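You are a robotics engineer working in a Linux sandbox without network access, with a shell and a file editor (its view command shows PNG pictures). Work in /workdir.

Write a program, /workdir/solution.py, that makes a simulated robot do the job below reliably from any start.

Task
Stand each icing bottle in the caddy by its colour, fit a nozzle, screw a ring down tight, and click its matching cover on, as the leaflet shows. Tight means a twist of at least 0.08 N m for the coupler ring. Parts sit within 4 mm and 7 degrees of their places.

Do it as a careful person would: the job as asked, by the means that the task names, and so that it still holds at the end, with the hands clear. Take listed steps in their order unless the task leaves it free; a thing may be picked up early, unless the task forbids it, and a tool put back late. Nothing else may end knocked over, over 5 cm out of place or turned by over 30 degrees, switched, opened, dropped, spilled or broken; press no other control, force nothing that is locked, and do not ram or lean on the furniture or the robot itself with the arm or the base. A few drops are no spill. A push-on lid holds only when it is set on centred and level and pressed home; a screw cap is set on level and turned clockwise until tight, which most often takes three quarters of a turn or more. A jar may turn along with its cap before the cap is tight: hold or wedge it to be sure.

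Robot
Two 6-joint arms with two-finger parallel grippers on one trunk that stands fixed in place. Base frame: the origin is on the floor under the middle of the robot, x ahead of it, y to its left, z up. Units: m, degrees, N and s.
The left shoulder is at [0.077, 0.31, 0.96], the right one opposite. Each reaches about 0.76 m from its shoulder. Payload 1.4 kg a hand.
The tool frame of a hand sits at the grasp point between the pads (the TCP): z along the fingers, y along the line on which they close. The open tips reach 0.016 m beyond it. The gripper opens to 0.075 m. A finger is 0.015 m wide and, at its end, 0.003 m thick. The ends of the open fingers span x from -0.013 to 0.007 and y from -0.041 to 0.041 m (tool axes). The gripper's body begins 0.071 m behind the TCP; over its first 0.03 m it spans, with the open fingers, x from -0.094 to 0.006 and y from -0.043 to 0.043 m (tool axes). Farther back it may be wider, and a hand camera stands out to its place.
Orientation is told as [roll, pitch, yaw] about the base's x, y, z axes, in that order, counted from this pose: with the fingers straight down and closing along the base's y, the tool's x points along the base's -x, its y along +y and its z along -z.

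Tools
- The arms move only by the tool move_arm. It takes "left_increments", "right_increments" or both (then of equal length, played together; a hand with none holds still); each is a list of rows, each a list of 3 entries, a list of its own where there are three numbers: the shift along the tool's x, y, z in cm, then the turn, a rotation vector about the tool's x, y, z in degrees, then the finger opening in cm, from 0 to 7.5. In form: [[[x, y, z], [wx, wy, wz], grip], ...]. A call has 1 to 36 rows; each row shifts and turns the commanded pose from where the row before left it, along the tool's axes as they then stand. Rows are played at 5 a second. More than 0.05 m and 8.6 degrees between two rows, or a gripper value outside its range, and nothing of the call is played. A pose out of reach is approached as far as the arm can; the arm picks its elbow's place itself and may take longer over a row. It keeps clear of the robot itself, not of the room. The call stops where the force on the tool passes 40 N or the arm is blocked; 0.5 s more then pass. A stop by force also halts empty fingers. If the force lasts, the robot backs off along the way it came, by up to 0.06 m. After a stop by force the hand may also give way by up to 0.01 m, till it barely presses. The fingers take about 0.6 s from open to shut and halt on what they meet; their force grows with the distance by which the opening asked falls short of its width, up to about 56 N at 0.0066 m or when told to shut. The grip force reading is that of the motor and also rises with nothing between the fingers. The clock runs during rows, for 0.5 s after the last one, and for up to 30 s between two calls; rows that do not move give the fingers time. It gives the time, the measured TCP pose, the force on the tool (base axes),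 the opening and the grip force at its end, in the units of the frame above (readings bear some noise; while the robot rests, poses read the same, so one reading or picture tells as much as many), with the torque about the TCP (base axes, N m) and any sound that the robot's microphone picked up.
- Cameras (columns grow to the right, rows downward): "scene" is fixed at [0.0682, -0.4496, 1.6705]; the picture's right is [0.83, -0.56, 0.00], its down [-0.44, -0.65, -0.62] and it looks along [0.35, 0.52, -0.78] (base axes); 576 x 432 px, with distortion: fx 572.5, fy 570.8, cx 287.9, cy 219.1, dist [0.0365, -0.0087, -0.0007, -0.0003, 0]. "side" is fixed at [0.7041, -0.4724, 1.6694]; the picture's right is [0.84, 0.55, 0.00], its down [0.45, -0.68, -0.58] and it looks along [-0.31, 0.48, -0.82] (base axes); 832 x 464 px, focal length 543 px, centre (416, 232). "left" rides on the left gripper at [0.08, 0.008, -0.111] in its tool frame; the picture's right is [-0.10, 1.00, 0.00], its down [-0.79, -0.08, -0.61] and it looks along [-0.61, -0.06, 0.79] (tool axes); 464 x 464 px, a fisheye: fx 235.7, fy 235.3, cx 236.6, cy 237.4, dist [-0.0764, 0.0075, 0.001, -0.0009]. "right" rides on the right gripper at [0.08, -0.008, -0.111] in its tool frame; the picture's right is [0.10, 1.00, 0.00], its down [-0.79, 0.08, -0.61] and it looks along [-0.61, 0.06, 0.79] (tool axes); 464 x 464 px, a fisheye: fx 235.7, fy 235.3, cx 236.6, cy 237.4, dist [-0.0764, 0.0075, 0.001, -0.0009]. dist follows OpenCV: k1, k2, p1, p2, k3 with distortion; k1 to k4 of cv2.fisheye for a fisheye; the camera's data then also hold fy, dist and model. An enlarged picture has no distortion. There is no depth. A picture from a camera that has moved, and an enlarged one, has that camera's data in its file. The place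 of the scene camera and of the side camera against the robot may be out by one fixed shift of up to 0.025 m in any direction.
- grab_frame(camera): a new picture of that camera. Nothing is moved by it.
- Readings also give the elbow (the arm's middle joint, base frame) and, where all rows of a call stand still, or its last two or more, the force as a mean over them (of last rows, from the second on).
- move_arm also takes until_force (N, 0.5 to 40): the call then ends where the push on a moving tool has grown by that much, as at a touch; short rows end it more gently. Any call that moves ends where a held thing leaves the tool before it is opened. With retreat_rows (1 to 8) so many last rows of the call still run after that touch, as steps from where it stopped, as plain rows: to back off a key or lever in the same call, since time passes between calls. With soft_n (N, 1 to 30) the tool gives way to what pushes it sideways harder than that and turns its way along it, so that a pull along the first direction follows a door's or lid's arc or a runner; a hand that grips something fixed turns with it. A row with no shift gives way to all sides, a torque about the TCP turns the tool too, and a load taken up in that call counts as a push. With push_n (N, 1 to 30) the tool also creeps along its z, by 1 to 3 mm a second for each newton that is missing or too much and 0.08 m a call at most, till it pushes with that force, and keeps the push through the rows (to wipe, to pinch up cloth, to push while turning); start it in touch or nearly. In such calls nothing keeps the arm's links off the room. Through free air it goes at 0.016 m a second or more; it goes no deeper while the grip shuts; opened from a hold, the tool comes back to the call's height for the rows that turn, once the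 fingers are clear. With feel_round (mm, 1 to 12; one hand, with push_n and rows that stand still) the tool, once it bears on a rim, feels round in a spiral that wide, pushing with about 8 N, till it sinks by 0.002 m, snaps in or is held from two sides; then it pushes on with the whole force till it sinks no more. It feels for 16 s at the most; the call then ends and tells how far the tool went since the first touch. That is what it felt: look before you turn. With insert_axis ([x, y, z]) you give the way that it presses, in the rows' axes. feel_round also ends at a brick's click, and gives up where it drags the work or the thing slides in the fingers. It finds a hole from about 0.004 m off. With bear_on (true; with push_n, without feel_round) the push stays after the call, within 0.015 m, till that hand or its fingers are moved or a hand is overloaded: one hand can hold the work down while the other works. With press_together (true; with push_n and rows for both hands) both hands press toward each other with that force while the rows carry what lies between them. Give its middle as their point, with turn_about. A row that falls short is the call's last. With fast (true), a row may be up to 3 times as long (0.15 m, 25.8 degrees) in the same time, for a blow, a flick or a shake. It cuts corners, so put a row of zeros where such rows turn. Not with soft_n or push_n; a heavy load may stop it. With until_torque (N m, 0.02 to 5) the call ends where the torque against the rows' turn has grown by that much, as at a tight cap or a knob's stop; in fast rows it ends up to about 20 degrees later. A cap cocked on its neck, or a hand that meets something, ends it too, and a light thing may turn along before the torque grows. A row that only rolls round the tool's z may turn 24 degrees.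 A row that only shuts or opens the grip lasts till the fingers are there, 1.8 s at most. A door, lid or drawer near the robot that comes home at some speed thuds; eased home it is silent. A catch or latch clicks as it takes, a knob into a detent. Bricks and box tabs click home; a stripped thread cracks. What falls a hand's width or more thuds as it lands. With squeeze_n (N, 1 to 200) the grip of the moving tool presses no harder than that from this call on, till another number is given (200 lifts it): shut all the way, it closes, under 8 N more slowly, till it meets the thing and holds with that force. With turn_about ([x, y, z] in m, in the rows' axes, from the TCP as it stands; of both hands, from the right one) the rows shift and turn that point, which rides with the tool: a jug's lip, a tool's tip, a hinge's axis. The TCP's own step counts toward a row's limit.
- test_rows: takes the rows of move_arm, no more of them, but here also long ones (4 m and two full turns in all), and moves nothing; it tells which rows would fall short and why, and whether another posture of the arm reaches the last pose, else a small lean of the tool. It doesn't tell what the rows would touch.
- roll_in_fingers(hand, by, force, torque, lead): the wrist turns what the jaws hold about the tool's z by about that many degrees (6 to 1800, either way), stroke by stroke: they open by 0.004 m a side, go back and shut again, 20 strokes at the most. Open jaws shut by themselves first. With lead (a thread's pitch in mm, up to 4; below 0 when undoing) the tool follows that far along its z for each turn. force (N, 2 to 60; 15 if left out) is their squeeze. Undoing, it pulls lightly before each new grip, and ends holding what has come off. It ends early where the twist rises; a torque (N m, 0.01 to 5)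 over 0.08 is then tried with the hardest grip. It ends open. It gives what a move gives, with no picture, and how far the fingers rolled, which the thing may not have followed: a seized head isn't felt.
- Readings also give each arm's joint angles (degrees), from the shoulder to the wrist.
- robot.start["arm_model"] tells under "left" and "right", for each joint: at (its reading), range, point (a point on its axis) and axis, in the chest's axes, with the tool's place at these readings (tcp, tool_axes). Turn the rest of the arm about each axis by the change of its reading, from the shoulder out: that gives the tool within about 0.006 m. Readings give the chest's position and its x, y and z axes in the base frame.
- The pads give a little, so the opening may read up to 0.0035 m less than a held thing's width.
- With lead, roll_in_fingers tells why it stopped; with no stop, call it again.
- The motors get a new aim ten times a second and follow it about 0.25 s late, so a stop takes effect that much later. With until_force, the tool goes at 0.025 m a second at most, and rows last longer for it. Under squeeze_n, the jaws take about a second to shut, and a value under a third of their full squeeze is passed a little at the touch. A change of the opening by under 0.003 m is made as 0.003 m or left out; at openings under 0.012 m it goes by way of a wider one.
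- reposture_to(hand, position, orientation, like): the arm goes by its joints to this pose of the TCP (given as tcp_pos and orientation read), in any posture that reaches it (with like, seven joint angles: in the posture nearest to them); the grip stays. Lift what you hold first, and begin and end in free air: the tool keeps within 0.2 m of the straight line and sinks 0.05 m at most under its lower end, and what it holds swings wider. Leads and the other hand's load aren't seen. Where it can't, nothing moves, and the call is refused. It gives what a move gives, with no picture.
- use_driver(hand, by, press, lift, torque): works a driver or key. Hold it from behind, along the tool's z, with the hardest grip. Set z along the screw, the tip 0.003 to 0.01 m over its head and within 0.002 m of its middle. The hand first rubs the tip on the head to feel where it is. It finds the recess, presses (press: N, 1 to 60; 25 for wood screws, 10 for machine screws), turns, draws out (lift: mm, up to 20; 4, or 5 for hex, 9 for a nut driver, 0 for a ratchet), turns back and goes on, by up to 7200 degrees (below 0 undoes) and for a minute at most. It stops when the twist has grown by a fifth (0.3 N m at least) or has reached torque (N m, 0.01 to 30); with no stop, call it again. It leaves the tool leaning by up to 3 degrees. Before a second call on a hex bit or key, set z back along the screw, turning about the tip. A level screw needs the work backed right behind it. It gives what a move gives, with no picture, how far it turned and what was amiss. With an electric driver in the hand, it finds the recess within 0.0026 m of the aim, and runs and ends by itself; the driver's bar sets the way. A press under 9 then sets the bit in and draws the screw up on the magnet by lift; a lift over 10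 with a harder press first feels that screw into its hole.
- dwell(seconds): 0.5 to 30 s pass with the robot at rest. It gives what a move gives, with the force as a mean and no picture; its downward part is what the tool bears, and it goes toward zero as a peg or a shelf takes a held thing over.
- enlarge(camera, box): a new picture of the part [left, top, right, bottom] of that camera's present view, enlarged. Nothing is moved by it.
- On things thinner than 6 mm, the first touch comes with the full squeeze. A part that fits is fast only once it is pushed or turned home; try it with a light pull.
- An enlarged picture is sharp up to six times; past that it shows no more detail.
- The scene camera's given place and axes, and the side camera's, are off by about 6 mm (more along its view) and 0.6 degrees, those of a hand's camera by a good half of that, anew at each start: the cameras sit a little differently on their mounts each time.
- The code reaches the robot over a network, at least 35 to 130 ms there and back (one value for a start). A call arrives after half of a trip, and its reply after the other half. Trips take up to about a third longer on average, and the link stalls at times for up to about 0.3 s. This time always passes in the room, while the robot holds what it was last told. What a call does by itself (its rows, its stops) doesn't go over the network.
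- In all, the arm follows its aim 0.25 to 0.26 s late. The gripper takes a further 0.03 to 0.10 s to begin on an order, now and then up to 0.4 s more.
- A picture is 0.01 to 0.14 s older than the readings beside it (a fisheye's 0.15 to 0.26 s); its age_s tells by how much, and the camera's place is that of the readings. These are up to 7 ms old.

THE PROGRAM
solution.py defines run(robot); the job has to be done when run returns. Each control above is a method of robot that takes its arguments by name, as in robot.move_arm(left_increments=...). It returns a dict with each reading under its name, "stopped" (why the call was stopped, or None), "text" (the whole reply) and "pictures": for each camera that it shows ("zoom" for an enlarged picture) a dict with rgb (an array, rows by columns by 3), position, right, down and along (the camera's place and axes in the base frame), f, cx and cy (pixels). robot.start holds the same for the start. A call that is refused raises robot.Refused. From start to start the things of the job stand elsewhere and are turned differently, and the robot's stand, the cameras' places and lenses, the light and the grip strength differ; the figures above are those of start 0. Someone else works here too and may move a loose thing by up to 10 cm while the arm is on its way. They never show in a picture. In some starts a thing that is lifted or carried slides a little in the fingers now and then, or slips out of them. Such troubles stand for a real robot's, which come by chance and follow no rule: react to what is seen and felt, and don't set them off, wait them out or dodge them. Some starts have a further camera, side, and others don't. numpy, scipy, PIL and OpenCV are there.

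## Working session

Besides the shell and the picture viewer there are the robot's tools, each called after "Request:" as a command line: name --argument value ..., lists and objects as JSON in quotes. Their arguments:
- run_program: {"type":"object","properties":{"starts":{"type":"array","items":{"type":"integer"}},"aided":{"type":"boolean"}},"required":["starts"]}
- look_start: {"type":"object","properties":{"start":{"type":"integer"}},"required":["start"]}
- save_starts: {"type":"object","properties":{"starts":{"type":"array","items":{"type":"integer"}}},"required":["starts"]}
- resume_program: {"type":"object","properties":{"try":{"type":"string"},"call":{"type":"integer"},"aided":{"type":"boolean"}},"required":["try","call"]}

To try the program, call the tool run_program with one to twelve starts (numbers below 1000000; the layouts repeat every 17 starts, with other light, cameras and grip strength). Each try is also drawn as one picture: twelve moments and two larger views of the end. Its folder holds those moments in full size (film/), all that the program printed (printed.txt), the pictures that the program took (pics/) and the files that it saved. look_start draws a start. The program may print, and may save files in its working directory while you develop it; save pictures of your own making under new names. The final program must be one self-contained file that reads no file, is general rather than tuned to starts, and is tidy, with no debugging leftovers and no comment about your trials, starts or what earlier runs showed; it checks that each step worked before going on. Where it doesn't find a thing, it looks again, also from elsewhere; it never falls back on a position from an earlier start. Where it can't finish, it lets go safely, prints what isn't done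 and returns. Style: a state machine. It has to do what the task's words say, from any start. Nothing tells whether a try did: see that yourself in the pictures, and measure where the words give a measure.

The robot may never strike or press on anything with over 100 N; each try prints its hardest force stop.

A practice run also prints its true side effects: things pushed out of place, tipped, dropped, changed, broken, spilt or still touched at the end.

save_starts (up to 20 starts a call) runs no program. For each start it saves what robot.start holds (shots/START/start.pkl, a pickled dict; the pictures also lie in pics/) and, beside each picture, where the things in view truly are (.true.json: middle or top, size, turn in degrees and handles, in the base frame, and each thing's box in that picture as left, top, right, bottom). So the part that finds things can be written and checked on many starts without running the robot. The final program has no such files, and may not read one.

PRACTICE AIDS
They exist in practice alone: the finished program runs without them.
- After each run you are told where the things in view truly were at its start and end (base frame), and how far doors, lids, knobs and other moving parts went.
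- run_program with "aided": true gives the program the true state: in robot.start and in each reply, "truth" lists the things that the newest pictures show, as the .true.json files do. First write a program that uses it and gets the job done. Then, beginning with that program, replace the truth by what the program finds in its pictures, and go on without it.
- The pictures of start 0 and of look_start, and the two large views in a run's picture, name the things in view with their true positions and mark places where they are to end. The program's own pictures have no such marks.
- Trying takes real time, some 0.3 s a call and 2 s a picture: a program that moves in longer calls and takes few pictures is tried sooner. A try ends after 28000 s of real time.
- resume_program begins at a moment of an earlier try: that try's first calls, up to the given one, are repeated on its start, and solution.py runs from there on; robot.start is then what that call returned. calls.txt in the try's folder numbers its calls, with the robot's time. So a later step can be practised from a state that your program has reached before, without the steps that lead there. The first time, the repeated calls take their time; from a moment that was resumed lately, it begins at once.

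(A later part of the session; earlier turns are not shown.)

```bash
cd /workdir; cat src/d_arm.py src/e_world.py
```

```text
# ---------------------------------------------------------------- one arm

class Trouble(Exception):
    """A step did not work; the state machine decides what to do about it."""


class Link:
    """The robot, its latest readings and what it has heard."""

    def __init__(self, robot):
        self.robot, self.state = robot, robot.start
        self.arms, self.heard, self.settled = [], "", True

    def call(self, control, **arguments):
        try:
            reply = getattr(self.robot, control)(**arguments)
        except self.robot.Refused as refusal:
            raise Trouble(f"{control} was refused: {refusal}")
        self.heard += str(reply.get("heard", ""))
        self.settled = control != "move_arm"
        if "left_tcp_pos" in reply:
            self.state = reply
            for arm in self.arms:
                arm.refresh()
        return reply


class Arm:
    """Moves one hand to true poses and looks through its camera.

    Rows are steps of a commanded pose that cannot be read, so the arm keeps its own reckoning of it. In free
    air that reckoning is drawn towards the reading, which also makes up for what the soft joints leave over.
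    """

    CATCH_UP = 0.5

    def __init__(self, link, belief, side):
        self.link, self.side = link, side
        start = link.state
        self.chain = Chain(start["arm_model"][side], np.array(start["chest position"]))
        self.sign = np.sign(self.chain.base[1])
        self.lens = Picture(start["pictures"][side])
        self.q = self.joints()
        self.command = self.read = self.reading()
        self.grip = min(self.opening, 0.075)
        self.model = Calibration(belief, self.chain, self.read.inverse() @ self.lens.given)
        link.arms.append(self)

    def value(self, name):
        return np.array(self.link.state[f"{self.side}_{name}"], float)

    def joints(self):
        return self.value("joint angles")[Chain.JOINTS] * DEG

    def reading(self):
        turn = Rotation.from_euler("xyz", self.value("orientation"), degrees=True).as_matrix()
        return Pose(self.value("tcp_pos"), turn @ FINGERS_DOWN)

    def refresh(self):
        self.model.moved(self.joints() - self.q)
        self.q, self.read = self.joints(), self.reading()

    @property
    def opening(self):
        return float(self.value("opening"))

    @property
    def pose(self):
        return self.model.true(self.read, self.q)

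    @property
    def camera(self):
        return self.model.camera(self.pose)

    def sensitivity(self, point):
        return self.model.sensitivity(self.pose, self.q, point)

    def camera_sensitivity(self, point):
        H = self.sensitivity(point)
        H[:, self.model.seat] = twist_map(self.camera.p, point, self.pose.R)
        return H

    def bearing(self, point):
        return heading(point - self.chain.base)

    def range(self, point):
        return np.linalg.norm((point - self.chain.base)[:2])

    def posture(self, goal):
        seed = np.r_[self.q[0] + wrap(self.bearing(goal.p) - self.bearing(self.read.p)) / self.chain.axes[0, 2],
                     np.array([30, 90, 50, 90, 0]) * DEG]
        return self.model.posture(goal, seed)

    def margin(self, goal, push=0):
        """How far that pose is within reach, as an angle; the hand has to stay off the robot's posts and trunk."""
        lens = goal.apply(self.model.mount.p)
        outward = (lens - self.chain.base) @ flat(self.bearing(goal.p))
        by_trunk = goal.p[0] < 0.17 and self.sign * goal.p[1] < 0.28
        if outward < (0.16 if lens[2] < 0.89 else 0.085) or by_trunk or self.range(goal.p) > 0.72:
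            return -1.0
        q = self.posture(goal)
        if q is None:
            return -1.0
        return min(self.chain.margin(q), self.chain.margin(self.chain.pressing(q, push)) + 2 * DEG if push else 1.0)

    def readings_for(self, goals):
        """The readings at which the tool is truly at these poses."""
        now, *postures = (self.posture(goal) for goal in [self.pose, *goals])
        if any(q is None for q in postures):
            raise Trouble(f"a pose is out of the {self.side} arm's reach")
        misread = self.chain.forward(self.q if now is None else now)[0].inverse() @ self.read
        return [self.chain.forward(q)[0] @ misread for q in postures]

    def rows(self, path, step, turn):
        """Rows that take the commanded pose along a path."""
        rows, here = [], self.command
        for goal in path:
            twist = here.twist_to(goal)
            count = int(max(np.linalg.norm(twist[:3]) / step, np.linalg.norm(twist[3:]) / turn)) + 1
            for _ in range(count):
                rows.append([(here.R.T @ twist[:3] / count * 100).tolist(),
                             (here.R.T @ twist[3:] / count / DEG).tolist(), self.grip * 100])
                here = here.nudged(twist / count)
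        return rows

    def play(self, path, step=0.035, turn=8 * DEG, rest=0, **options):
        """Takes the commanded pose along a path. Returns why that was cut short, or None."""
        rows = self.rows(path, step, turn) + [[[0, 0, 0], [0, 0, 0], self.grip * 100]] * rest
        for first in range(0, len(rows), 36):
            reply = self.link.call("move_arm", **{f"{self.side}_increments": rows[first:first + 36]}, **options)
            if reply["stopped"] or "out of reach" in reply["text"]:
                self.command = self.read
                return reply["stopped"] or "out of reach"
        self.command = path[-1] if path else self.command
        return None

    def follow(self, path, **pace):
        """Takes the commanded pose along a path that has to be run to its end."""
        stop = self.play(path, **pace)
        if stop:
            raise Trouble(f"the {self.side} arm stopped: {stop}")

    @property
    def blocked(self):
        """Whether something holds the hand up."""
        return (self.read.p - self.command.p)[2] > 2.2 * MM and self.value("force")[2] > 5.0

    def go(self, *goals, **pace):
        """Moves through true poses. Returns False if something holds the hand up at the end."""
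        self.follow(self.readings_for(goals), **pace)
        if self.blocked:
            return False
        self.command = self.command.nudged(self.CATCH_UP * self.command.twist_to(self.read))
        return True

    def pressing(self, read, force):
        """The command at which the hand, standing at that reading, presses straight down."""
        q = self.chain.solve(read, self.q)
        if q is None:
            raise Trouble(f"a pose is out of the {self.side} arm's reach")
        return self.chain.forward(self.chain.pressing(q, force))[0]

    def creep(self, rest):
        """How far the pressing hand has truly gone sideways from where it stood at that reading."""
        flex = self.chain.flex(self.q, max(self.value("force")[2], 0))
        return (self.read.apply(PINCH) + flex - rest.apply(PINCH)) * [1, 1, 0]

    def set_grip(self, opening, **options):
        self.grip = opening
        self.play([], rest=2, **options)

    def photograph(self, point=None, radius=None):
        """A whole picture, or an enlarged one of a ball round that point. Pictures lag, so the arms rest first."""
        if not self.link.settled:
            self.link.call("dwell", seconds=0.5)
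        if point is None:
            data = self.link.call("grab_frame", camera=self.side)["pictures"][self.side]
        else:
            local = self.camera.local(point)
            half = np.clip(radius / np.linalg.norm(local) * self.lens.focal[0], 36, 110)
            middle = np.clip(self.lens.project(local), half, self.lens.size - half)
            box = [int(v) for v in np.r_[middle - half, middle + half]]
            data = self.link.call("enlarge", camera=self.side, box=box)["pictures"]["zoom"]
        picture = Picture(data)
        self.read = picture.given @ self.model.mount.inverse()
        return picture


# ---------------------------------------------------------------- the things on the table

class Part:
    """How one kind of part is handled, in mm and N.

    seat: its foot's height on what carries it; entry: how far above that it first meets it; pinch: the height
    at which it is held; width: its width there; toe: the height that the fingertips stay above.
    """

    def __init__(self, seat, entry, pinch, width, toe, squeeze, colours):
        self.seat, self.entry, self.pinch, self.width, self.toe = np.array([seat, entry, pinch, width, toe]) * MM
        self.squeeze, self.colours = squeeze, colours
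        self.opening = self.width + 15 * MM


PARTS = {BOTTLE: Part(seat=8, entry=20, pinch=50, width=38, toe=3.5, squeeze=15, colours=range(4)),
         NOZZLE: Part(seat=84, entry=10, pinch=7, width=17, toe=4.8, squeeze=22, colours=range(OTHER + 1)),
         RING: Part(seat=80, entry=36, pinch=8.5, width=29, toe=3.5, squeeze=15, colours=[PALE]),
         COVER: Part(seat=105, entry=11, pinch=11.5, width=17, toe=3.5, squeeze=25, colours=range(4))}
SEEN, HIDDEN, MISSING = "seen", "hidden", "missing"


class World:
    """The things, kept up to date from the hand cameras."""

    CELL = 0.01
    IN_HAND = np.array([0.5 * MM, 0.3 * MM, 0.5 * MM, 0.8 * DEG, 1.2 * DEG, 0])
    SLIDE = np.array([0.8 * MM, 0.2 * MM, 3 * MM, 2 * DEG, 8 * DEG, 0])
    FAR_SLIDE = np.array([8 * MM, 0.2 * MM, 12 * MM, 2 * DEG, 10 * DEG, 0])
    KNOCK = np.array([2 * MM, 0.2 * MM, 2.5 * MM, 2 * DEG, 8 * DEG, 0])

    def __init__(self, robot):
        self.link, self.belief = Link(robot), Belief()
        self.arms = self.left, self.right = [Arm(self.link, self.belief, side) for side in ("left", "right")]
        self.caddy, self.leaflet = Thing(self.belief, CADDY), Thing(self.belief, LEAFLET)
        self.parts = [Thing(self.belief, shape, k if shape in (BOTTLE, COVER) else None)
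                      for shape in PARTS for k in range(4)]
        self.things = [self.caddy, self.leaflet] + self.parts
        xs, ys = (np.arange(low, high, self.CELL) for low, high in WORK_AREA.T)
        self.cells = mesh(xs, ys, [TABLE_Z]).reshape(len(xs), len(ys), 3)
        self.wood = np.zeros(self.cells.shape[:2], bool)
        self.placed = set()

    def other(self, arm):
        return self.right if arm is self.left else self.left

    def known(self):
        return [thing for thing in self.things if thing.known]

    def unfound(self):
        return [thing for thing in self.things if thing.anchor is None]

    def solids(self, *skipped):
        return [(PLATE, Pose())] + [(thing.shape, thing.pose) for thing in self.known() if thing not in skipped]

    def view(self, arm, picture, *skipped):
        fingers = [(Fingers(each.opening), each.pose) for each in self.arms]
        return View(picture, arm.camera, fingers + self.solids(*skipped))

    # ---- following known things

    @staticmethod
    def floor(view, shape, centre):
        """What even a perfect fit leaves in doubt."""
        sight, pixel = centre - view.camera.p, view.pixel_size(centre)
        floor = np.diag(np.repeat([0.04 * MM + 0.15 * pixel, 0.1 * DEG + 0.2 * pixel / shape.span], 3) ** 2)
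        floor[:3, :3] += np.outer(sight, sight) * ((0.8 * MM + 0.4 * pixel) / shape.span) ** 2
        floor[3:5, 3:5] += np.eye(2) * (0.8 * DEG) ** 2
        return floor

    def upsets(self, arm, view, thing):
        """Ways in which the thing may have been moved without going elsewhere.

        Each is a doubt, a pose to try, and the quality and gain in quality that it takes to believe it.
        """
        least = thing.shape.least + 0.05
        if thing.holder is arm:
            return [(self.SLIDE, None, least, 0.12),
                    (self.FAR_SLIDE, sweep_slide(view, thing.shape, thing.pose, arm.pose), least, 0.25)]
        if thing.in_hand:
            return [(self.SLIDE, None, 0.72, 0.12)]
        if thing.holder:
            return [(sigmas(2, 1.5, 3, 0), None, least, 0.12)]
        return [(sigmas(6, 0.5, 0.2, 0 if thing.shape in PARTS else 3), None, least, 0.12)]

    def see(self, arm, picture, thing, guess=None):
        """Fits the thing to the picture and learns from it. Tells if it is SEEN, HIDDEN or MISSING."""
        shape, pose, centre = thing.shape, thing.pose, thing.middle
        view = self.view(arm, picture, thing)
        if view.pixel_size(centre) > shape.finest:
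            return HIDDEN
        H = thing.sensitivity(centre) - arm.camera_sensitivity(centre)
        floor = self.floor(view, shape, centre)
        spread = H @ self.belief.P @ H.T + floor
        fit = view.fit(shape, pose, spread, guess)
        if fit is None or fit.share < (0.1 if thing.in_hand else 0.2):
            return HIDDEN
        if fit.quality < 0.88 and fit.share > 0.35 and not guess:
            for doubt, start, least, gain in self.upsets(arm, view, thing):
                slack = H[:, thing.where] @ thing.root(doubt)
                loose = view.fit(shape, pose, spread + slack @ slack.T, start)
                if loose and loose.quality > max(least, fit.quality + gain):
                    thing.loosen(doubt)
                    fit = loose
        borne_out = fit.quality / shape.least * self.colour_fits(view, thing, fit.pose)
        if borne_out < np.interp(fit.share, [0.2, 0.55], [1.1, 0.85]):
            return MISSING if fit.share > 0.55 and borne_out < 0.7 else HIDDEN
        self.belief.update(H, fit, floor)
        return SEEN

    @staticmethod
    def colour_fits(view, thing, pose):
        return thing.colour is None or view.colour_of(thing.shape, pose) not in set(range(4)) - {thing.colour}

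    def see_fingers(self, arm, picture):
        view, fingers, tool = View(picture, arm.camera), Fingers(arm.opening), arm.pose
        H = arm.sensitivity(tool.p) - arm.camera_sensitivity(tool.p)
        floor = self.floor(view, fingers, tool.p)
        fit = view.fit(fingers, tool, H @ self.belief.P @ H.T + floor)
        if fit and fit.quality > 0.6:
            self.belief.update(H, fit, floor)

    def see_all(self, arm, picture):
        """Follows the caddy and the parts that the picture shows, and tells how each fared."""
        camera = arm.camera
        things = [thing for thing in self.known() if thing is not self.leaflet
                  and picture.shows(picture.project(camera.local(thing.middle)), -60)]
        things.sort(key=lambda thing: (thing.holder is not arm, -thing.shape.span))
        return {thing: self.see(arm, picture, thing) for thing in things}

    # ---- finding things

    def take_in(self, arm, picture):
        """Learns all that the picture shows: known things, moved or new ones, and the bare table."""
        if picture.lens and not any(part.holder is arm for part in self.parts):
            self.see_fingers(arm, picture)
        if not self.oriented(arm, picture):
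            return
        outcomes = self.see_all(arm, picture)
        for thing, outcome in outcomes.items():
            if outcome == MISSING and not thing.holder:
                thing.lose()
        if picture.lens:
            self.find_furniture(arm, picture)
        if self.caddy.known:
            for shape in (BOTTLE, RING, COVER, NOZZLE):
                self.find_parts(arm, picture, shape)
            view = self.view(arm, picture)
            near = np.linalg.norm(self.cells - view.camera.p, axis=-1) < 0.6
            self.wood |= near & (view.class_at(self.cells) == WOOD)

    def oriented(self, arm, picture):
        """Whether the arm's camera is placed well enough to follow things; the caddy gives its first bearings."""
        if arm not in self.placed and picture.lens:
            view = View(picture, arm.camera, [(Fingers(arm.opening), arm.pose)])
            for fit in self.trial_fits(arm, view, CADDY, sweep_caddy(view), sigmas(4, 1, 0.5, 3))[:1]:
                if fit.quality > CADDY.least + 0.15:
                    if self.caddy.known:
                        self.caddy.loosen(sigmas(1, 0, 0, 0.2))
                        self.see(arm, picture, self.caddy, guess=fit.pose)
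                    self.placed.add(arm)
        return arm in self.placed

    def trial_fits(self, arm, view, shape, poses, doubt):
        """Fits at these poses, the best first; the camera's own doubt counts too."""
        fits = []
        for pose in poses:
            centre = pose.apply(shape.middle)
            H = arm.camera_sensitivity(centre)
            fits.append(view.fit(shape, pose, H @ self.belief.P @ H.T + np.diag(doubt**2)))
        return sorted((fit for fit in fits if fit and fit.share > 0.5), key=lambda fit: -fit.quality)

    def adopt(self, arm, picture, thing, pose, doubt):
        """Takes the thing to be where the picture shows it, standing level at that pose's height."""
        thing.put(pose, doubt)
        if self.see(arm, picture, thing, guess=pose) != SEEN:
            thing.anchor = None

    @staticmethod
    def grounded(view, shape, pose, height):
        """The level pose at that height which looks the same from the camera."""
        centre, eye = pose.apply(shape.middle), view.camera.p
        centre = eye + (centre - eye) * (height + shape.middle[2] - eye[2]) / (centre - eye)[2]
        return Pose(centre - shape.middle, rot(heading(pose.R[:, 0]) * UP))

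    def find_furniture(self, arm, picture):
        for thing in (self.caddy, self.leaflet):
            if not thing.known and (thing is self.caddy or self.caddy.known):
                view, shape = self.view(arm, picture), thing.shape
                poses = sweep_caddy(view) if shape is CADDY else sweep_leaflet(view, self.caddy.pose)
                for fit in self.trial_fits(arm, view, shape, poses, sigmas(4, 1, 0.5, 3))[:1]:
                    if fit.quality > shape.least + 0.1:
                        pose = self.grounded(view, shape, fit.pose, TABLE_Z)
                        self.adopt(arm, picture, thing, pose, sigmas(25, 0.3, 0.1, 5))

    def find_parts(self, arm, picture, shape):
        wanted = [thing for thing in self.unfound() if thing.shape is shape]
        if not wanted or (picture.lens and shape is not BOTTLE):
            return
        view = self.view(arm, picture)
        poses = sweep_part(view, shape, [Pose(UP * (TABLE_Z + TRAY_Z) / 2)], PARTS[shape].colours)
        for fit in self.trial_fits(arm, view, shape, poses, sigmas(2, 2, 0.5, 0)):
            colour = view.colour_of(shape, fit.pose)
            takers = [thing for thing in wanted if thing.anchor is None and thing.colour in (None, colour)]
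            pose = self.grounded(view, shape, fit.pose, self.ground_under(view, shape, fit.pose))
            if takers and fit.quality > shape.least + 0.05 and self.room_for(shape, pose):
                self.adopt(arm, picture, takers[0], pose, sigmas(12, 1.0, 0.3, 0))

    @staticmethod
    def ground_under(view, shape, pose):
        """The height of the table or of the tray, by the colour round the part's foot."""
        around = Edges.circle(pose.p, shape.radius + 5 * MM, ANY, 4 * MM).points
        return TABLE_Z if (view.class_at(around) == WOOD).mean() > 0.35 else TRAY_Z

    def room_for(self, shape, pose):
        middle = pose.apply(shape.middle)[None]
        return all(t.shape.distance(t.pose.local(middle))[0] > shape.radius - 4 * MM for t in self.known())

    def small_parts_hint(self, arm, picture):
        """Where a whole picture seems to show rings, or None."""
        view = self.view(arm, picture)
        poses = sweep_part(view, RING, [Pose(UP * TRAY_Z)], [PALE])
        fits = self.trial_fits(arm, view, RING, poses, sigmas(2, 2, 0.5, 0))
        feet = [fit.pose.p for fit in fits if fit.quality > RING.least]
        return np.median(feet[:4], 0) if feet else None

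    def near_table(self, point):
        """Whether the table is known to reach near that point, or might for all that is known."""
        cells = self.cells[self.wood] if self.wood.any() else self.cells.reshape(-1, 3)
        return (np.linalg.norm(cells - point, axis=1) < 0.12).sum() > 15

    def free_spots(self):
        """Places on the bare table, away from its edges and from all things."""
        inland = cv2.distanceTransform(np.pad(self.wood, 1).astype(np.uint8), cv2.DIST_L2, 5)[1:-1, 1:-1]
        spots = self.cells[::2, ::2][inland[::2, ::2] * self.CELL > 0.045]
        for thing in self.known():
            if not thing.in_hand:
                spots = spots[thing.shape.distance(thing.pose.local(spots)) > 0.05]
        return spots
```

```bash
cd /workdir; cat src/f_plan.py
```

```text
# ---------------------------------------------------------------- choosing arms, grasps and routes

TRAVEL_Z = 0.912


def hand_points(opening):
    """Points over the hand in the tool frame, and the room that each needs."""
    half, balls = opening / MM / 2, []
    for z in np.arange(16, -57, -6):
        thick = np.interp(z, [-56, -30, -10, 0, 16], [26, 15.7, 7.5, 5.7, 3])
        back = min(-7, -8 - 0.92 * (12 - z))
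        for x, y in ((6, 0), (6, thick), (back, 2), ((6 + back) / 2, 1 + thick / 2)):
            balls += [(x, half + y, z, 0), (x, -half - y, z, 0)]
    balls += [(x, y, z, 10) for x, y, z in mesh(np.linspace(-85, -3, 6), np.linspace(-34, 34, 5), [-76, -95])]
    balls += [(80, 0, -111, 24), (55, 0, -118, 16), (30, 0, -125, 16)]
    balls += [(-44, 0, -131, 45), (-83, 8, -166, 45), (-46, -9, -240, 45)]
    balls = np.array(balls) * MM
    return balls[:, :3], balls[:, 3] + 1.5 * MM + 0.035 * np.linalg.norm(balls[:, :3] - PINCH, axis=1)


def hold_for(shape, tilt):
    """The pose, in the tool frame, of an upright part that is held with the hand tilted."""
    height = max(PARTS[shape].pinch, PARTS[shape].toe + (4 * np.cos(tilt) + 6.5 * abs(np.sin(tilt))) * MM)
    return hand_at(UP * height, attitude(0, tilt)).inverse()


class Site:
    """Where a part's foot is taken from or set down.

    rise: how far it goes straight up from there; push: the force that it takes there; lean: how far its top
    leans away from the hand when it is let go.
    """

    def __init__(self, shape, foot, rise=0.022, push=0, lean=0):
        self.shape, self.foot, self.rise, self.push, self.lean = shape, foot, rise, push, lean

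    def tool(self, hold, yaw):
        ground = Pose(self.foot.p, turn_onto(UP, self.foot.axis) @ rot(yaw * UP))
        return ground @ self.shape.leaning(self.lean) @ squared(hold).inverse()

    def standoff(self, hold, yaw):
        """The hand drawn back along its fingers till they are clear of the part."""
        back = self.shape.height - PARTS[self.shape].pinch + 16 * MM
        return self.tool(hold, yaw) @ Pose([0, 0, -back])


class Grasp:
    def __init__(self, arm, hold, yaw, score):
        self.arm, self.hold, self.yaw, self.score = arm, hold, yaw, score
        self.tilt = np.arctan2(-hold.axis[0], -hold.axis[2])


class Planner:
    """Rates hand poses against the arms' reach and the things as they stand now."""

    TILTS = np.array([16, 8, 24, 0, 31, 37, 42, -9]) * DEG
    SWINGS = np.array([0, 15, -15, 30, -30, 45, -45, 60, -60, 80, -80]) * DEG

    def __init__(self, world, least_margin=2 * DEG, liked_swing=0):
        self.world, self.least_margin, self.liked_swing, self.rated = world, least_margin, liked_swing, {}
        self.solids = world.solids(*(part for part in world.parts if part.in_hand))

    def clearance(self, tool, hand, site=None):
        """The least spare room round the hand. Parts stacked at the site may be touched."""
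        points, room = tool.apply(hand[0]), hand[1]
        least = (points[:, 2] - room - TRAY_Z - 5 * MM)[room > 3 * MM].min()
        for shape, pose in self.solids:
            local = pose.local(points)
            near = np.linalg.norm(local - shape.middle, axis=1) < shape.span + room + 0.015
            if shape in PARTS and site and np.linalg.norm((pose.p - site.foot.p)[:2]) < 0.012:
                continue
            near |= shape is LEAFLET
            if near.any():
                least = min(least, (shape.distance(local[near]) - room[near]).min())
        return least

    def rate(self, arm, site, poses, hand):
        """A score of up to 2 for these poses, or None if one of them won't do."""
        margin = room = 1.0
        for pose in poses:
            margin = min(margin, arm.margin(pose, site.push if pose is poses[0] else 0))
            if margin < self.least_margin:
                return None
        for pose in poses + [poses[0].nudged(poses[0].twist_to(poses[-1]) / 2)]:
            room = min(room, self.clearance(pose, hand, site))
            if room < 0:
                return None
        return min(margin / (14 * DEG), 1) + min(room / (6 * MM), 1)

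    def rate_yaw(self, arm, site, hold, yaw):
        tool = site.tool(hold, yaw)
        return self.rate(arm, site, [tool, tool.shifted(site.rise * UP), site.standoff(hold, yaw)],
                         hand_points(PARTS[site.shape].opening))

    def grasp(self, arm, site, hold):
        """The best way to have the part at the site with that hold, or None."""
        best = None
        if arm.range(site.foot.p) < 0.72:
            for swing in sorted(self.SWINGS, key=lambda swing: abs(swing - self.liked_swing)):
                cost = 0.5 * abs(swing - self.liked_swing)
                if best and best.score > 2 - cost:
                    break
                yaw = arm.bearing(site.foot.p) + swing
                score = self.rate_yaw(arm, site, hold, yaw)
                if score is not None and (best is None or score - cost > best.score):
                    best = Grasp(arm, hold, yaw, score - cost)
        return best

    def grasps(self, site):
        """The best grasp at the site for each arm and tilt that has one."""
        if site not in self.rated:
            found = {(arm, tilt): self.grasp(arm, site, hold_for(site.shape, tilt))
                     for arm in self.world.arms for tilt in self.TILTS}
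            self.rated[site] = {key: grasp for key, grasp in found.items() if grasp}
        return self.rated[site]

    def direct(self, source, target):
        """The grasp at the source that also serves best at the target, or None; it needs no spot between."""
        options = []
        for (arm, tilt), there in self.grasps(target).items():
            here = self.grasps(source).get((arm, tilt))
            if here:
                score = min(here.score, there.score) + 0.1 * (here.score + there.score) - 0.7 * abs(tilt - 15 * DEG)
                options.append(Grasp(arm, here.hold, here.yaw, score))
        return max(options, key=lambda grasp: grasp.score, default=None), None

    def relay(self, source, target):
        """A grasp at the source, and a free spot from which the part can be taken anew for the target."""
        firsts, seconds = (sorted(self.grasps(site).values(), key=lambda g: -g.score) for site in (source, target))
        spots = self.world.free_spots()
        options = []
        for first in firsts[:4]:
            for second in seconds[:4]:
                misfit = sum(self.range_misfit(grasp, spots) for grasp in (first, second))
                misfit += 0.1 * np.linalg.norm(spots - source.foot.p, axis=1)
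                for spot in spots[np.argsort(misfit)[:12:3]]:
                    site = Site(source.shape, Pose(spot))
                    legs = [self.grasp(grasp.arm, site, grasp.hold) for grasp in (first, second)]
                    if all(legs):
                        options.append((min(grasp.score for grasp in legs + [first, second]), first, site))
                        break
            if options and max(option[0] for option in options) > 1.3:
                break
        return max(options, key=lambda option: option[0], default=(0, None, None))[1:]

    @staticmethod
    def range_misfit(grasp, spots):
        """How far the spots lie from the range that suits the grasp's tilt."""
        ranges = np.linalg.norm((spots - grasp.arm.chain.base)[:, :2], axis=1)
        return np.maximum(np.abs(ranges - 0.33 - 0.22 * grasp.tilt) - 0.05, 0)

    def resting_place(self, arm, part):
        """A free spot at which the arm can stand the part that it holds, leaning as little as may be; or None."""
        spots, grasp = self.world.free_spots(), Grasp(arm, part.own, 0, 0)
        misfit = self.range_misfit(grasp, spots) + 0.1 * np.linalg.norm(spots - part.pose.p, axis=1)
        for lean in np.sign(grasp.tilt) * np.array([0, 7, 14, 21, 35, 50]) * DEG:
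            for spot in spots[np.argsort(misfit)[:60:4]]:
                site = Site(part.shape, Pose(spot), lean=lean)
                if self.grasp(arm, site, part.own):
                    return site
        return None

    def stroke(self, site):
        """The grasp that turns a ring farthest at a time with the elbow well bent, and its first and last yaw."""
        step, options = 7.5 * DEG, []
        hand = hand_points(PARTS[RING].opening)
        for (arm, tilt), grasp in self.grasps(site).items():
            ends, least_bend = [], min(39 * DEG, arm.posture(site.tool(grasp.hold, grasp.yaw))[2] - 7 * DEG)
            for way in (step, -step):
                yaw = grasp.yaw
                while abs(yaw + way - grasp.yaw) < 62 * DEG:
                    tool = site.tool(grasp.hold, yaw + way)
                    if not self.rate(arm, site, [tool], hand) or arm.posture(tool)[2] < least_bend:
                        break
                    yaw += way
                ends.append(yaw)
            score = min(ends[0] - ends[1], 100 * DEG) + 0.3 * grasp.score - 0.8 * abs(tilt - 10 * DEG)
            options.append((score, grasp, *ends))
        return max(options, key=lambda option: option[0], default=(0, None, 0, 0))[1:]

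    # ---- routes

    @staticmethod
    def within_reach(arm, pose):
        """The pose, tilted about the pinch as little as it takes to be in reach; or None."""
        pinch = pose.apply(PINCH)
        outwards = np.cross(flat(arm.bearing(pinch)), UP)
        for tilt in (0, 5, -5, 10, -10, 16, -16, 22, -22, 30, -30, 38):
            tilted = pose.turned(tilt * DEG * outwards, pinch)
            if arm.margin(tilted) > 2.5 * DEG:
                return tilted
        return None

    @staticmethod
    def arc(arm, start, goal, pull):
        """Poses that swing the hand round the arm's post from start to goal, drawn in by pull on the way."""
        (a, b), base = (pose.apply(PINCH) for pose in (start, goal)), arm.chain.base
        sweep = wrap(arm.bearing(b) - arm.bearing(a))
        twist = rotvec(rot(-sweep * UP) @ goal.R @ start.R.T)
        count = int(max(np.linalg.norm(b - a) / 0.06, np.linalg.norm(twist) / (16 * DEG))) + 1
        poses = []
        for share in np.arange(1, count + 1) / count:
            radius = arm.range(a) + share * (arm.range(b) - arm.range(a)) - pull * np.sin(np.pi * share)
            pinch = base * [1, 1, 0] + radius * flat(arm.bearing(a) + share * sweep)
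            pinch[2] = a[2] + share * (b[2] - a[2])
            poses.append(hand_at(pinch, rot(share * sweep * UP) @ rot(share * twist) @ start.R))
        return poses

    def route(self, arm, goal):
        """Poses that lift the hand to travelling height and bring it over the goal."""
        hand = hand_points(arm.grip)
        for part in self.world.parts:
            if part.holder is arm:
                rims = [Edges.circle(UP * z, r, ANY, 0.01).points for r, z in part.shape.outline]
                skin = part.own.apply(np.vstack(rims))
                hand = np.vstack([hand[0], skin]), np.r_[hand[1], np.full(len(skin), 3 * MM)]
        for extra, pull in ((0, 0), (0, 0.06), (0.025, 0.03), (0.025, 0.12), (0.06, 0.08)):
            start, end = (pose.shifted(UP * max(TRAVEL_Z + extra - pose.apply(PINCH)[2], 0))
                          for pose in (arm.pose, goal))
            climb = start.p - arm.pose.p
            lift = [arm.pose.shifted(share * climb) for share in (0.35, 0.7, 1.0) if climb[2] > 0.004]
            poses = [self.within_reach(arm, pose) for pose in lift + self.arc(arm, start, end, pull)]
            if all(poses) and all(self.clearance(pose, hand) > 0 for pose in poses[len(lift):]):
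                return poses
        raise Trouble(f"there is no clear way for the {arm.side} arm")
```

```bash
cd /workdir; sed -n 1,280p src/g_job.py
```

```text
# ---------------------------------------------------------------- the job

class Job:
    """The state machine. Each state is a method that does one step, checks it and returns the next state."""

    OUTLOOKS = (("left", [0.30, 0.33, 0.95], 0, 22), ("left", [0.38, 0.18, 0.96], -10, 30),
                ("right", [0.33, -0.20, 0.95], 15, 24))
    PITCH, THREAD = 2.5 * MM, 900 * DEG
    RING_DOWN = 74 * MM
    AMPLE_MARGIN = 3.5 * DEG
    COLOURS = range(4)
    AIMS = np.array([0, 0, 0, -2, 2]) * MM                  # outwards from the place, at each try
    SWINGS = np.array([0, 0, 30, -30, 0, 60, -60]) * DEG    # of the hand from the arm's bearing, at each try
    MOST_TRIES, MOST_TROUBLES, MOST_SEARCHES = 12, 60, 3

    def __init__(self, robot):
        self.world = World(robot)
        self.arm = self.spotter = self.part = self.grasp = self.spot = self.step = None
        self.parked, self.tries, self.searches, self.turned = set(), Counter(), Counter(), Counter()
        self.troubles, self.failures, self.hint = 0, 0, None

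    def run(self):
        state = self.survey
        while state:
            try:
                state = state()
            except Trouble as trouble:
                print(f"{state.__name__}: {trouble}")
                self.troubles += 1
                self.tries[self.step] += 1
                state = self.recover if self.troubles < self.MOST_TROUBLES + self.MOST_TRIES else self.finish

    # ---- what stands where

    def seated(self, shape, colour):
        """The part of that shape that sits on the stack of that colour, or None."""
        if shape is BOTTLE:
            return next((t for t in self.world.parts if t.holder is self.world.caddy and t.colour == colour), None)
        bottle = self.seated(BOTTLE, colour)
        return next((t for t in self.world.parts if bottle and t.holder is bottle and t.shape is shape), None)

    def done(self, shape, colour):
        part = self.seated(shape, colour)
        return part is not None and (part.fast or shape in (BOTTLE, NOZZLE))

    def open_steps(self):
        """The steps of the leaflet's earliest stage that are still to be done and can be."""
        colours = self.COLOURS
        for shape in PARTS:
            steps = [(shape, c) for c in colours if not self.done(shape, c) and self.tries[shape, c] < self.MOST_TRIES]
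            if steps:
                return steps
            colours = [c for c in colours if self.done(shape, c)]
        return []

    def seat_of(self, shape, colour):
        """What carries the part of that step, and the part's place on it."""
        if shape is BOTTLE:
            return self.world.caddy, Pose([CADDY.HOLES[colour], 0, CADDY.FLOOR])
        return self.seated(BOTTLE, colour), Pose(UP * PARTS[shape].seat)

    def seat_site(self, shape, colour):
        carrier, place = self.seat_of(shape, colour)
        if not carrier.known:
            raise Trouble("the caddy is not where it was")
        return Site(shape, carrier.pose @ place, PARTS[shape].entry + 12 * MM, 30 if shape is COVER else 0)

    def destination(self):
        return self.spot or self.seat_site(*self.step)

    @staticmethod
    def site_of(part):
        if not part.known:
            raise Trouble(f"the {part} is not where it was")
        return Site(part.shape, part.pose, push=24 if part.holder else 0)

    # ---- moving and looking

    def planner(self, *least_margin):
        """A planner that comes from another side when the step has failed more than once."""
        return Planner(self.world, *least_margin, liked_swing=self.SWINGS[self.tries[self.step] % len(self.SWINGS)])

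    def travel(self, arm, goal):
        """Takes one arm over the goal at travelling height, with the other one out of its way."""
        self.park(self.world.other(arm))
        self.parked.discard(arm)
        self.arm, self.spotter = arm, None
        arm.go(*Planner(self.world).route(arm, goal), rest=1)

    def park(self, arm):
        if arm not in self.parked:
            goal = hand_at([0.25, 0.46 * arm.sign, 0.96], attitude(0, 8 * DEG))
            arm.go(*Planner(self.world).route(arm, goal))
            self.parked.add(arm)

    def watch(self, point):
        """Sets the idle hand where its camera sees the point from the side, past its own fingers."""
        arm = self.world.other(self.arm)
        pinch = np.array([0.25, arm.sign * np.clip(arm.sign * point[1] + 0.36, 0.2, 0.46), 0.94])
        yaw = heading(point - pinch + [0.09, 0, 0]) + arm.sign * 40 * DEG
        self.parked.discard(arm)
        arm.grip = 0.015
        arm.go(*Planner(self.world).route(arm, hand_at(pinch, attitude(yaw, 10 * DEG))), rest=1)
        self.spotter = arm

    def overlook(self, point):
        """Puts the nearer hand's camera where it sees that point well."""
        arm = min(self.world.arms, key=lambda arm: arm.range(point) + (0 if arm is self.arm else 0.08))
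        reach, yaw = np.clip(arm.range(point) - 0.09, 0.19, 0.46), arm.bearing(point)
        pinch = np.r_[(arm.chain.base + reach * flat(yaw))[:2], TRAVEL_Z + 0.01]
        pinch[0], arm.grip = max(pinch[0], 0.2), 0.075
        self.travel(arm, hand_at(pinch, attitude(yaw, np.interp(reach, [0.19, 0.3, 0.46], [5, 22, 30]) * DEG)))
        return arm

    def look(self, point, radius, *needed):
        """Enlarged pictures round the point, which have to show the needed things. Tells how each thing fared."""
        outcomes = defaultdict(lambda: HIDDEN)
        for arm in filter(None, (self.arm, self.spotter)):
            for thing, outcome in self.world.see_all(arm, arm.photograph(point, radius)).items():
                if outcomes[thing] == HIDDEN:
                    outcomes[thing] = outcome
        for thing in needed:
            if outcomes[thing] != SEEN:
                raise Trouble(f"the {thing} is not seen where it should be")
        return outcomes

    def glide(self, pose_at, start, end, step=4 * MM, true_to=None):
        """Moves through pose_at(gap) in small steps. Returns the gap that is left if something is in the way."""
        arm = self.arm
        for gap in np.linspace(start, end, int(np.ceil((start - end) / step - 0.01)) + 1)[1:]:
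            if not arm.go(pose_at(gap), step=0.006):
                return (arm.pose.p - pose_at(0).p) @ unit(pose_at(1).p - pose_at(0).p)
        for _ in range(3 if true_to else 0):
            miss = arm.pose.apply(PINCH) - pose_at(end).apply(PINCH)
            if np.linalg.norm(miss * [1, 1, 0.4]) < true_to or not arm.go(pose_at(end)):
                break
        return None

    def sink(self, pose_at, gap):
        """Lowers the hand through pose_at(gap) till it is down or held up. Returns the gap that is left."""
        arm = self.arm
        while True:
            gap -= 3 * MM
            arm.follow(arm.readings_for([pose_at(gap)]), step=0.006)
            left = (arm.pose.apply(PINCH) - pose_at(0).apply(PINCH))[2]
            if left < 1.4 * MM:
                return left
            if arm.blocked or left - gap > 6.5 * MM:
                arm.follow(arm.readings_for([pose_at(left)]), step=0.008)
                return left

    def holds(self, part):
        return -3.8 * MM < self.arm.opening - PARTS[part.shape].width < 1.0 * MM

    def check_hold(self):
        if not self.holds(self.part):
            raise Trouble(f"the {self.part} is not between the fingers")

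    # ---- states: finding things and choosing the next step

    def survey(self):
        world = self.world
        for side, pinch, yaw, tilt in self.OUTLOOKS:
            arm = getattr(world, side)
            arm.grip = 0.075
            self.travel(arm, hand_at(pinch, attitude(yaw * DEG, tilt * DEG)))
            picture = arm.photograph()
            world.take_in(arm, picture)
        self.hint = world.small_parts_hint(arm, picture)
        return self.choose

    def likely_place(self, thing):
        """Where to begin looking: where the thing was last, or among its like."""
        if thing.last_place is not None:
            return thing.last_place
        small = thing.shape in (NOZZLE, RING, COVER)
        alike = [t.pose.p for t in self.world.known() if (t.shape in (NOZZLE, RING, COVER)) == small]
        if alike:
            return np.mean(alike, 0)
        return self.hint if small and self.hint is not None else WORK_AREA.mean(0) * [1, 0]

    def sought(self):
        return [thing for thing in self.world.unfound() if self.searches[thing] < self.MOST_SEARCHES]

    def search(self):
        """Looks the table over, patch by patch, outwards from where the thing is likely to be."""
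        world, thing = self.world, self.sought()[0]
        self.searches[thing] += 1
        centre = np.r_[self.likely_place(thing)[:2], TRAY_Z]
        shifts = mesh(np.arange(-4, 5), np.arange(-8, 9), [0]) * 0.14 @ rot(self.searches[thing] * 0.5 * UP)
        patches = [centre + shift for shift in sorted(shifts, key=np.linalg.norm)]
        patches = [np.r_[max(patch[0], 0.27), patch[1:]] for patch in patches if in_work_area(patch)]
        for patch in filter(world.near_table, patches):
            arm = self.overlook(patch)
            world.take_in(arm, arm.photograph())
            if thing.shape in (NOZZLE, RING, COVER):
                world.take_in(arm, arm.photograph(patch, 0.125))
            if thing.anchor is not None:
                self.searches[thing] = 0
                break
        return self.choose

    def choose(self):
        self.step = self.part = self.spot = None
        if self.troubles >= self.MOST_TROUBLES:
            return self.finish
        if self.sought():
            return self.search
        steps = sorted(self.open_steps(), key=self.tries.__getitem__)
        if not steps or not self.world.caddy.known:
            return self.finish
        for self.step in steps:
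            self.part = self.seated(*self.step)
            if self.part:
                return self.screw
        right = self.world.right
        targets = {step: self.seat_site(*step) for step in steps}
        sources = {t: self.site_of(t) for t in self.world.known() if t.shape is steps[0][0] and not t.holder}
        pairs = [(step, part) for step in steps for part in sources if part.colour in (None, step[1])]
        pairs.sort(key=lambda pair: (self.tries[pair[0]], -right.range(targets[pair[0]].foot.p),
                                     -right.range(pair[1].pose.p)))
        self.step = steps[0]
        for planner in (self.planner(self.AMPLE_MARGIN), self.planner()):
            for way in (planner.direct, planner.relay):
                for self.step, self.part in pairs:
                    self.grasp, self.spot = way(sources[self.part], targets[self.step])
                    if self.grasp:
                        return self.fetch
        self.step, self.part = steps[0], None
        raise Trouble(f"there is no way to bring a {steps[0][0].name} to its place")

    # ---- states: bringing a part

    def reach_for(self):
        """Brings the open fingers round the part, looking three times on the way."""
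        part, grasp, world = self.part, self.grasp, self.world
        arm, shape, planned = grasp.arm, part.shape, part.pose.p
        arm.grip = PARTS[shape].opening
        self.travel(arm, self.site_of(part).standoff(grasp.hold, grasp.yaw))
        whole = shape is BOTTLE or part.holder
        world.take_in(arm, arm.photograph() if whole else arm.photograph(part.middle, 0.075))
        site = self.site_of(part)
        if np.linalg.norm(site.foot.p - planned) > 0.02 or not Planner(world).rate_yaw(arm, site, grasp.hold, grasp.yaw):
            raise Trouble(f"things have moved round the {part}")
        if shape is not BOTTLE:
            self.watch(part.middle)
        if not arm.go(site.standoff(grasp.hold, grasp.yaw), step=0.02, rest=1):
            raise Trouble(f"something is in the way over the {part}")

        def pose_at(gap):
            return self.site_of(part).tool(grasp.hold, grasp.yaw) @ Pose([0, 0, -gap])

        radius, gap = min(shape.span + 0.02, 0.06), np.linalg.norm(arm.pose.p - pose_at(0).p)
        if self.look(part.middle, radius)[part] != SEEN and not part.holder:
            part.lose()
            raise Trouble(f"the {part} is not where it was")
        left = self.glide(pose_at, gap, 5 * MM, step=9 * MM)
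        if left is None:
            if self.look(part.middle, radius)[part] == MISSING:
                raise Trouble(f"the {part} is not where it was")
            left = self.glide(pose_at, 5 * MM, 0, step=3 * MM, true_to=1.1 * MM)
        if left is not None:
            raise Trouble(f"the fingers are held up at the {part}")

    def fetch(self):
        self.reach_for()
        arm, part = self.arm, self.part
        arm.set_grip(0, squeeze_n=PARTS[part.shape].squeeze)
        self.check_hold()
        part.grip(arm, self.world.IN_HAND)
        self.failures, self.world.link.heard = 0, ""
        arm.go(arm.pose.shifted(UP * 0.022), step=0.008, rest=1)
        self.check_hold()
        self.look(part.middle, min(part.shape.span + 0.012, 0.06))
        return self.carry

    def carry(self):
        arm, part, site = self.arm, self.part, self.destination()
```

```bash
cd /workdir; sed -n 281,530p src/g_job.py
```

```text
        self.grasp = self.planner().grasp(arm, site, part.own)
        if self.grasp is None:
            self.spot = Planner(self.world).resting_place(arm, part)
            if self.spot is None:
                raise Trouble(f"the {part} cannot be set down as it is held")
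            return self.carry
        self.travel(arm, site.tool(part.own, self.grasp.yaw).shifted(site.rise * UP))
        self.check_hold()
        self.world.take_in(arm, arm.photograph())
        moved = np.linalg.norm(self.destination().foot.p - site.foot.p) > 0.015
        if moved or not Planner(self.world).rate_yaw(arm, self.destination(), part.own, self.grasp.yaw):
            raise Trouble(f"things have moved where the {part} is to go")
        if self.spot:
            return self.set_down
        self.watch(site.foot.p)
        return self.lower

    def lower(self):
        """Lines the held part up with its place by sight and lowers it till it rests there."""
        arm, part, entry = self.arm, self.part, PARTS[self.part.shape].entry
        aim = self.AIMS[self.tries[self.step] % len(self.AIMS)] * flat(self.grasp.yaw)

        def pose_at(gap):
            return self.destination().tool(part.own, self.grasp.yaw).shifted(aim + gap * UP)

        def line_up(gap, *needed):
            for _ in range(3):
                self.check_hold()
                low, high = self.destination().foot.p - UP * 0.02, part.pose.apply(UP * min(part.shape.height, 0.06))
                self.look((low + high) / 2, np.linalg.norm(high - low) / 2 + 0.022, part, *needed)
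                miss = arm.pose.apply(PINCH) - pose_at(gap).apply(PINCH)
                if np.linalg.norm(miss[:2]) < 3 * MM or not arm.go(pose_at(gap), step=0.006):
                    break

        gap, left = entry + 14 * MM, None
        if not arm.go(pose_at(gap + 4 * MM), pose_at(gap), step=0.015, rest=1):
            raise Trouble(f"something is in the way under the {part}")
        line_up(gap, self.seat_of(*self.step)[0])
        for stop in [entry + 5 * MM] + [12 * MM] * int(entry > 30 * MM):
            left = self.glide(pose_at, gap, stop, step=3.5 * MM) if left is None else left
            if left is None:
                line_up(stop)
                gap = stop - 3 * MM
                left = self.glide(pose_at, stop, gap, true_to=1.0 * MM)
        left = self.sink(pose_at, gap) if left is None else left
        if left > 3.5 * MM:
            raise Trouble(f"the {part} is held up {left / MM:.0f} mm over its place")
        return self.press if part.shape is COVER else self.release

    def set_down(self):
        """Lowers the held part onto the free spot till it rests there, to be taken anew."""
        part = self.part

        def pose_at(gap):
            return self.spot.tool(part.own, self.grasp.yaw).shifted(gap * UP)

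        if self.arm.go(pose_at(28 * MM), pose_at(24 * MM), step=0.015, rest=1):
            self.look(part.middle, part.shape.span + 0.025)
            self.sink(pose_at, 24 * MM)
        return self.release

    def release(self):
        arm, part, site = self.arm, self.part, self.destination()
        hold = part.own
        arm.set_grip(PARTS[part.shape].opening)
        if self.spot:
            part.put(site.foot, sigmas(2.5, 0.5, 0.5, 0))
        else:
            carrier, place = self.seat_of(*self.step)
            self.world.caddy.loosen(sigmas(0.7, 0, 0, 0.3))
            carrier.loosen(sigmas(0.7, 0, 0.2, 0))
            part.put(place, sigmas(1.3, 1.5, 2.5, 0), carrier)
        arm.go(arm.pose @ Pose([0, 0, -0.006]), site.standoff(hold, self.grasp.yaw), step=0.012, rest=1)
        return self.inspect

    def inspect(self):
        """Checks that the part stands at its place."""
        part = self.part
        centre = part.middle if self.spot else part.pose.p + UP * (0.035 if part.shape is BOTTLE else -0.004)
        radius = 0.062 if part.shape is BOTTLE else 0.045
        if self.look(centre, radius)[part] != SEEN:
            self.overlook(centre)
            self.watch(centre)
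            if self.look(centre, radius)[part] != SEEN and not part.fast:
                part.lose()
                raise Trouble(f"the {part} is not seen where it was set down")
        if not self.spot:
            carrier, place = self.seat_of(*self.step)
            miss = part.own.p - place.p
            askew = np.linalg.norm(miss[:2]) > 3.2 * MM or abs(miss[2]) > 3 * MM or part.own.axis[2] < np.cos(5.5 * DEG)
            if askew and not part.fast:
                part.put(part.pose, sigmas(1.5, 1.5, 2, 0))
                raise Trouble(f"the {part} does not sit right")
            part.put(Pose(np.r_[part.own.p[:2], place.p[2]]), sigmas(0.5, 0.3, 0.4, 0), carrier)
        return self.choose

    # ---- states: fastening

    def bear(self, rest, force, asked):
        """Presses down from that reading till the force is felt, without creeping sideways.

        Returns the force that had to be asked for, and the shift that keeps the hand in its place.
        """
        arm, shift = self.arm, np.zeros(3)
        for _ in range(3):
            arm.follow([arm.pressing(rest.shifted(shift), asked)], step=0.007, rest=1)
            short, creep = force - arm.value("force")[2], arm.creep(rest)
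            if short < 2.0 and np.linalg.norm(creep) < 3 * MM:
                break
            asked, shift = asked + max(short, 0), shift - 0.7 * creep
        return asked, shift

    def press(self):
        """Pushes the held cover straight down, ever harder and with a grip to match, till it clicks."""
        arm, cover = self.arm, self.part
        aim = rest = arm.readings_for([self.destination().tool(cover.own, self.grasp.yaw)])[0]
        for asked in np.arange(4, 46, 3.0):
            force = arm.value("force")[2]
            if self.clicked() or force > 32.5:
                break
            if force > 20:
                arm.set_grip(0, squeeze_n=force + 8)
            if arm.play([arm.pressing(aim, asked)], step=0.004, rest=1):
                break
            aim = aim.shifted(-0.7 * arm.creep(rest))
        arm.play([rest], step=0.006, rest=1)
        if not self.clicked():
            raise Trouble(f"the {cover} does not click")
        return self.release

    def clicked(self):
        """Whether the held part is a cover that has been heard to go home, which makes it fast."""
        self.part.fast = self.part.shape is COVER and not self.spot and "snap" in self.world.link.heard
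        return self.part.fast

    def swing(self, start, end):
        """True tool poses that turn the hand about the ring from one yaw to another."""
        site, count = self.site_of(self.part), int(abs(end - start) / (7.6 * DEG)) + 1
        return [site.tool(self.grasp.hold, yaw) for yaw in np.linspace(start, end, count + 1)[1:]]

    def twist(self, angle, force, asked, **options):
        """One stroke: grips the ring, bears down, turns it clockwise and lets go.

        Returns how far the hand turned, whether the torque stopped it, and the push that had to be asked for.
        """
        arm, ring = self.arm, self.part
        arm.set_grip(0, squeeze_n=200 if force > 15 else 28)
        self.check_hold()
        start, centre = arm.pose, ring.middle
        sink = min(self.PITCH / (2 * np.pi), max(ring.own.p[2] - self.RING_DOWN, 0) / angle) * UP

        def readings_at(turns):
            return arm.readings_for([start.turned(-turn * UP, centre).shifted(-turn * sink) for turn in turns])

        path = readings_at(np.linspace(0, angle, int(angle / (7 * DEG)) + 2))
        asked, shift = self.bear(path[0], force, asked)
        flexed = path[0].twist_to(arm.read)
        stop = arm.play([arm.pressing(read.shifted(shift), asked) for read in path[1:]], **options)
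        if stop and "torque" not in stop:
            raise Trouble(f"the {arm.side} arm stopped: {stop}")
        turned = -rotvec(arm.pose.R @ start.R.T)[2]
        rest = readings_at([turned])[0] if stop else path[-1]
        if stop:
            # The stop makes the flexed hand's reading the command, so the arm springs outwards with the bottle.
            arm.command = rest.nudged(flexed)
            arm.play([rest], step=0.009, rest=1)
            arm.command = arm.read
        arm.play([rest], step=0.009)
        arm.set_grip(PARTS[RING].width + 11 * MM)
        ring.anchor = ring.anchor.shifted(-turned * sink)
        ring.loosen(sigmas(0.05, 0.3, 0.1, 0))
        ring.holder.loosen(sigmas(0.6, 0, 0.1, 0))
        self.world.caddy.loosen(sigmas(0.5, 0, 0, 0.15))
        return turned, stop is not None, asked

    def screw(self):
        """Runs the ring down its thread, then turns it till it resists, bearing down so that the bottle stays."""
        ring = self.part
        self.grasp, first, last = self.planner(self.AMPLE_MARGIN).stroke(self.site_of(ring))
        if self.grasp is None or first - last < 14 * DEG:
            raise Trouble("no hand can turn the ring")
        self.reach_for()
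        arm, yaw, asked, stops, strokes = self.arm, self.grasp.yaw, {}, 0, 0
        while stops < 3:
            if self.turned[ring] > 2.2 * self.THREAD:
                self.turned[ring] = self.THREAD
                raise Trouble("the ring does not come tight")
            arm.go(*self.swing(yaw, first))
            if strokes % 2:
                self.look(ring.pose.p, 0.04)
            self.glide(lambda gap: self.site_of(ring).tool(self.grasp.hold, first), 0, 0, true_to=1.0 * MM)
            force, options = 12, {}
            if self.turned[ring] > self.THREAD - 70 * DEG:
                force = 20 + 3 * int(np.clip((self.turned[ring] - self.THREAD) / (150 * DEG), 0, 2))
                options = {"until_torque": 0.12 if stops < 2 else 0.26}
            angle = first - last if stops < 2 else min(first - last, 45 * DEG)
            turned, stopped, asked[force] = self.twist(angle, force, asked.get(force, force), **options)
            stops = stops + 1 if stopped or stops == 2 else 0
            self.turned[ring] += turned
            yaw, strokes = first - turned, strokes + 1
        arm.go(*self.swing(yaw, self.grasp.yaw))
        arm.grip = PARTS[RING].opening
        arm.go(self.site_of(ring).standoff(self.grasp.hold, self.grasp.yaw), step=0.012, rest=1)
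        ring.loosen(sigmas(0.3, 1.5, 2, 0))
        self.look(ring.pose.p, 0.045, ring)
        if ring.own.p[2] > self.RING_DOWN + 2 * MM or ring.own.axis[2] < np.cos(5.5 * DEG):
            raise Trouble("the ring resists before it is down")
        ring.fast = True
        return self.choose

    # ---- states: trouble and the end

    def recover(self):
        """Gets the hand out of whatever went wrong, with the part if it still has it."""
        arm, part = self.arm, self.part
        arm.play([arm.read], step=0.008)
        if part and part.holder is arm:
            if self.holds(part):
                if self.clicked():
                    return self.release
                part.loosen(self.world.KNOCK)
                self.failures += 1
                if self.failures >= 2 or self.troubles >= self.MOST_TROUBLES:
                    self.spot = Planner(self.world).resting_place(arm, part)
                if self.failures < self.MOST_TRIES:
                    return self.carry
            part.lose()
        elif part and part.known and not part.holder:
            part.loosen(sigmas(2, 0.5, 0.5, 0))
        if arm.grip < 0.01 and arm.opening > 3 * MM:
            arm.set_grip(min(arm.opening + 15 * MM, 0.075))
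        if arm.pose.p[2] < TRAVEL_Z - 0.02:
            arm.play([arm.read @ Pose([0, 0, -0.03])], step=0.012, rest=1)
        return self.choose

    def finish(self):
        for arm in sorted(self.world.arms, key=lambda arm: arm is not self.arm):
            try:
                self.park(arm)
            except Trouble as trouble:
                print(f"finish: {trouble}")
        undone = [f"{shape.name} of the {COLOUR_NAMES[c]} stack" for shape in PARTS for c in range(4)
                  if not self.done(shape, c)]
        print("Not done: " + ", ".join(undone) if undone else "All four bottles are fitted.")
        return None


def run(robot):
    Job(robot).run()
```

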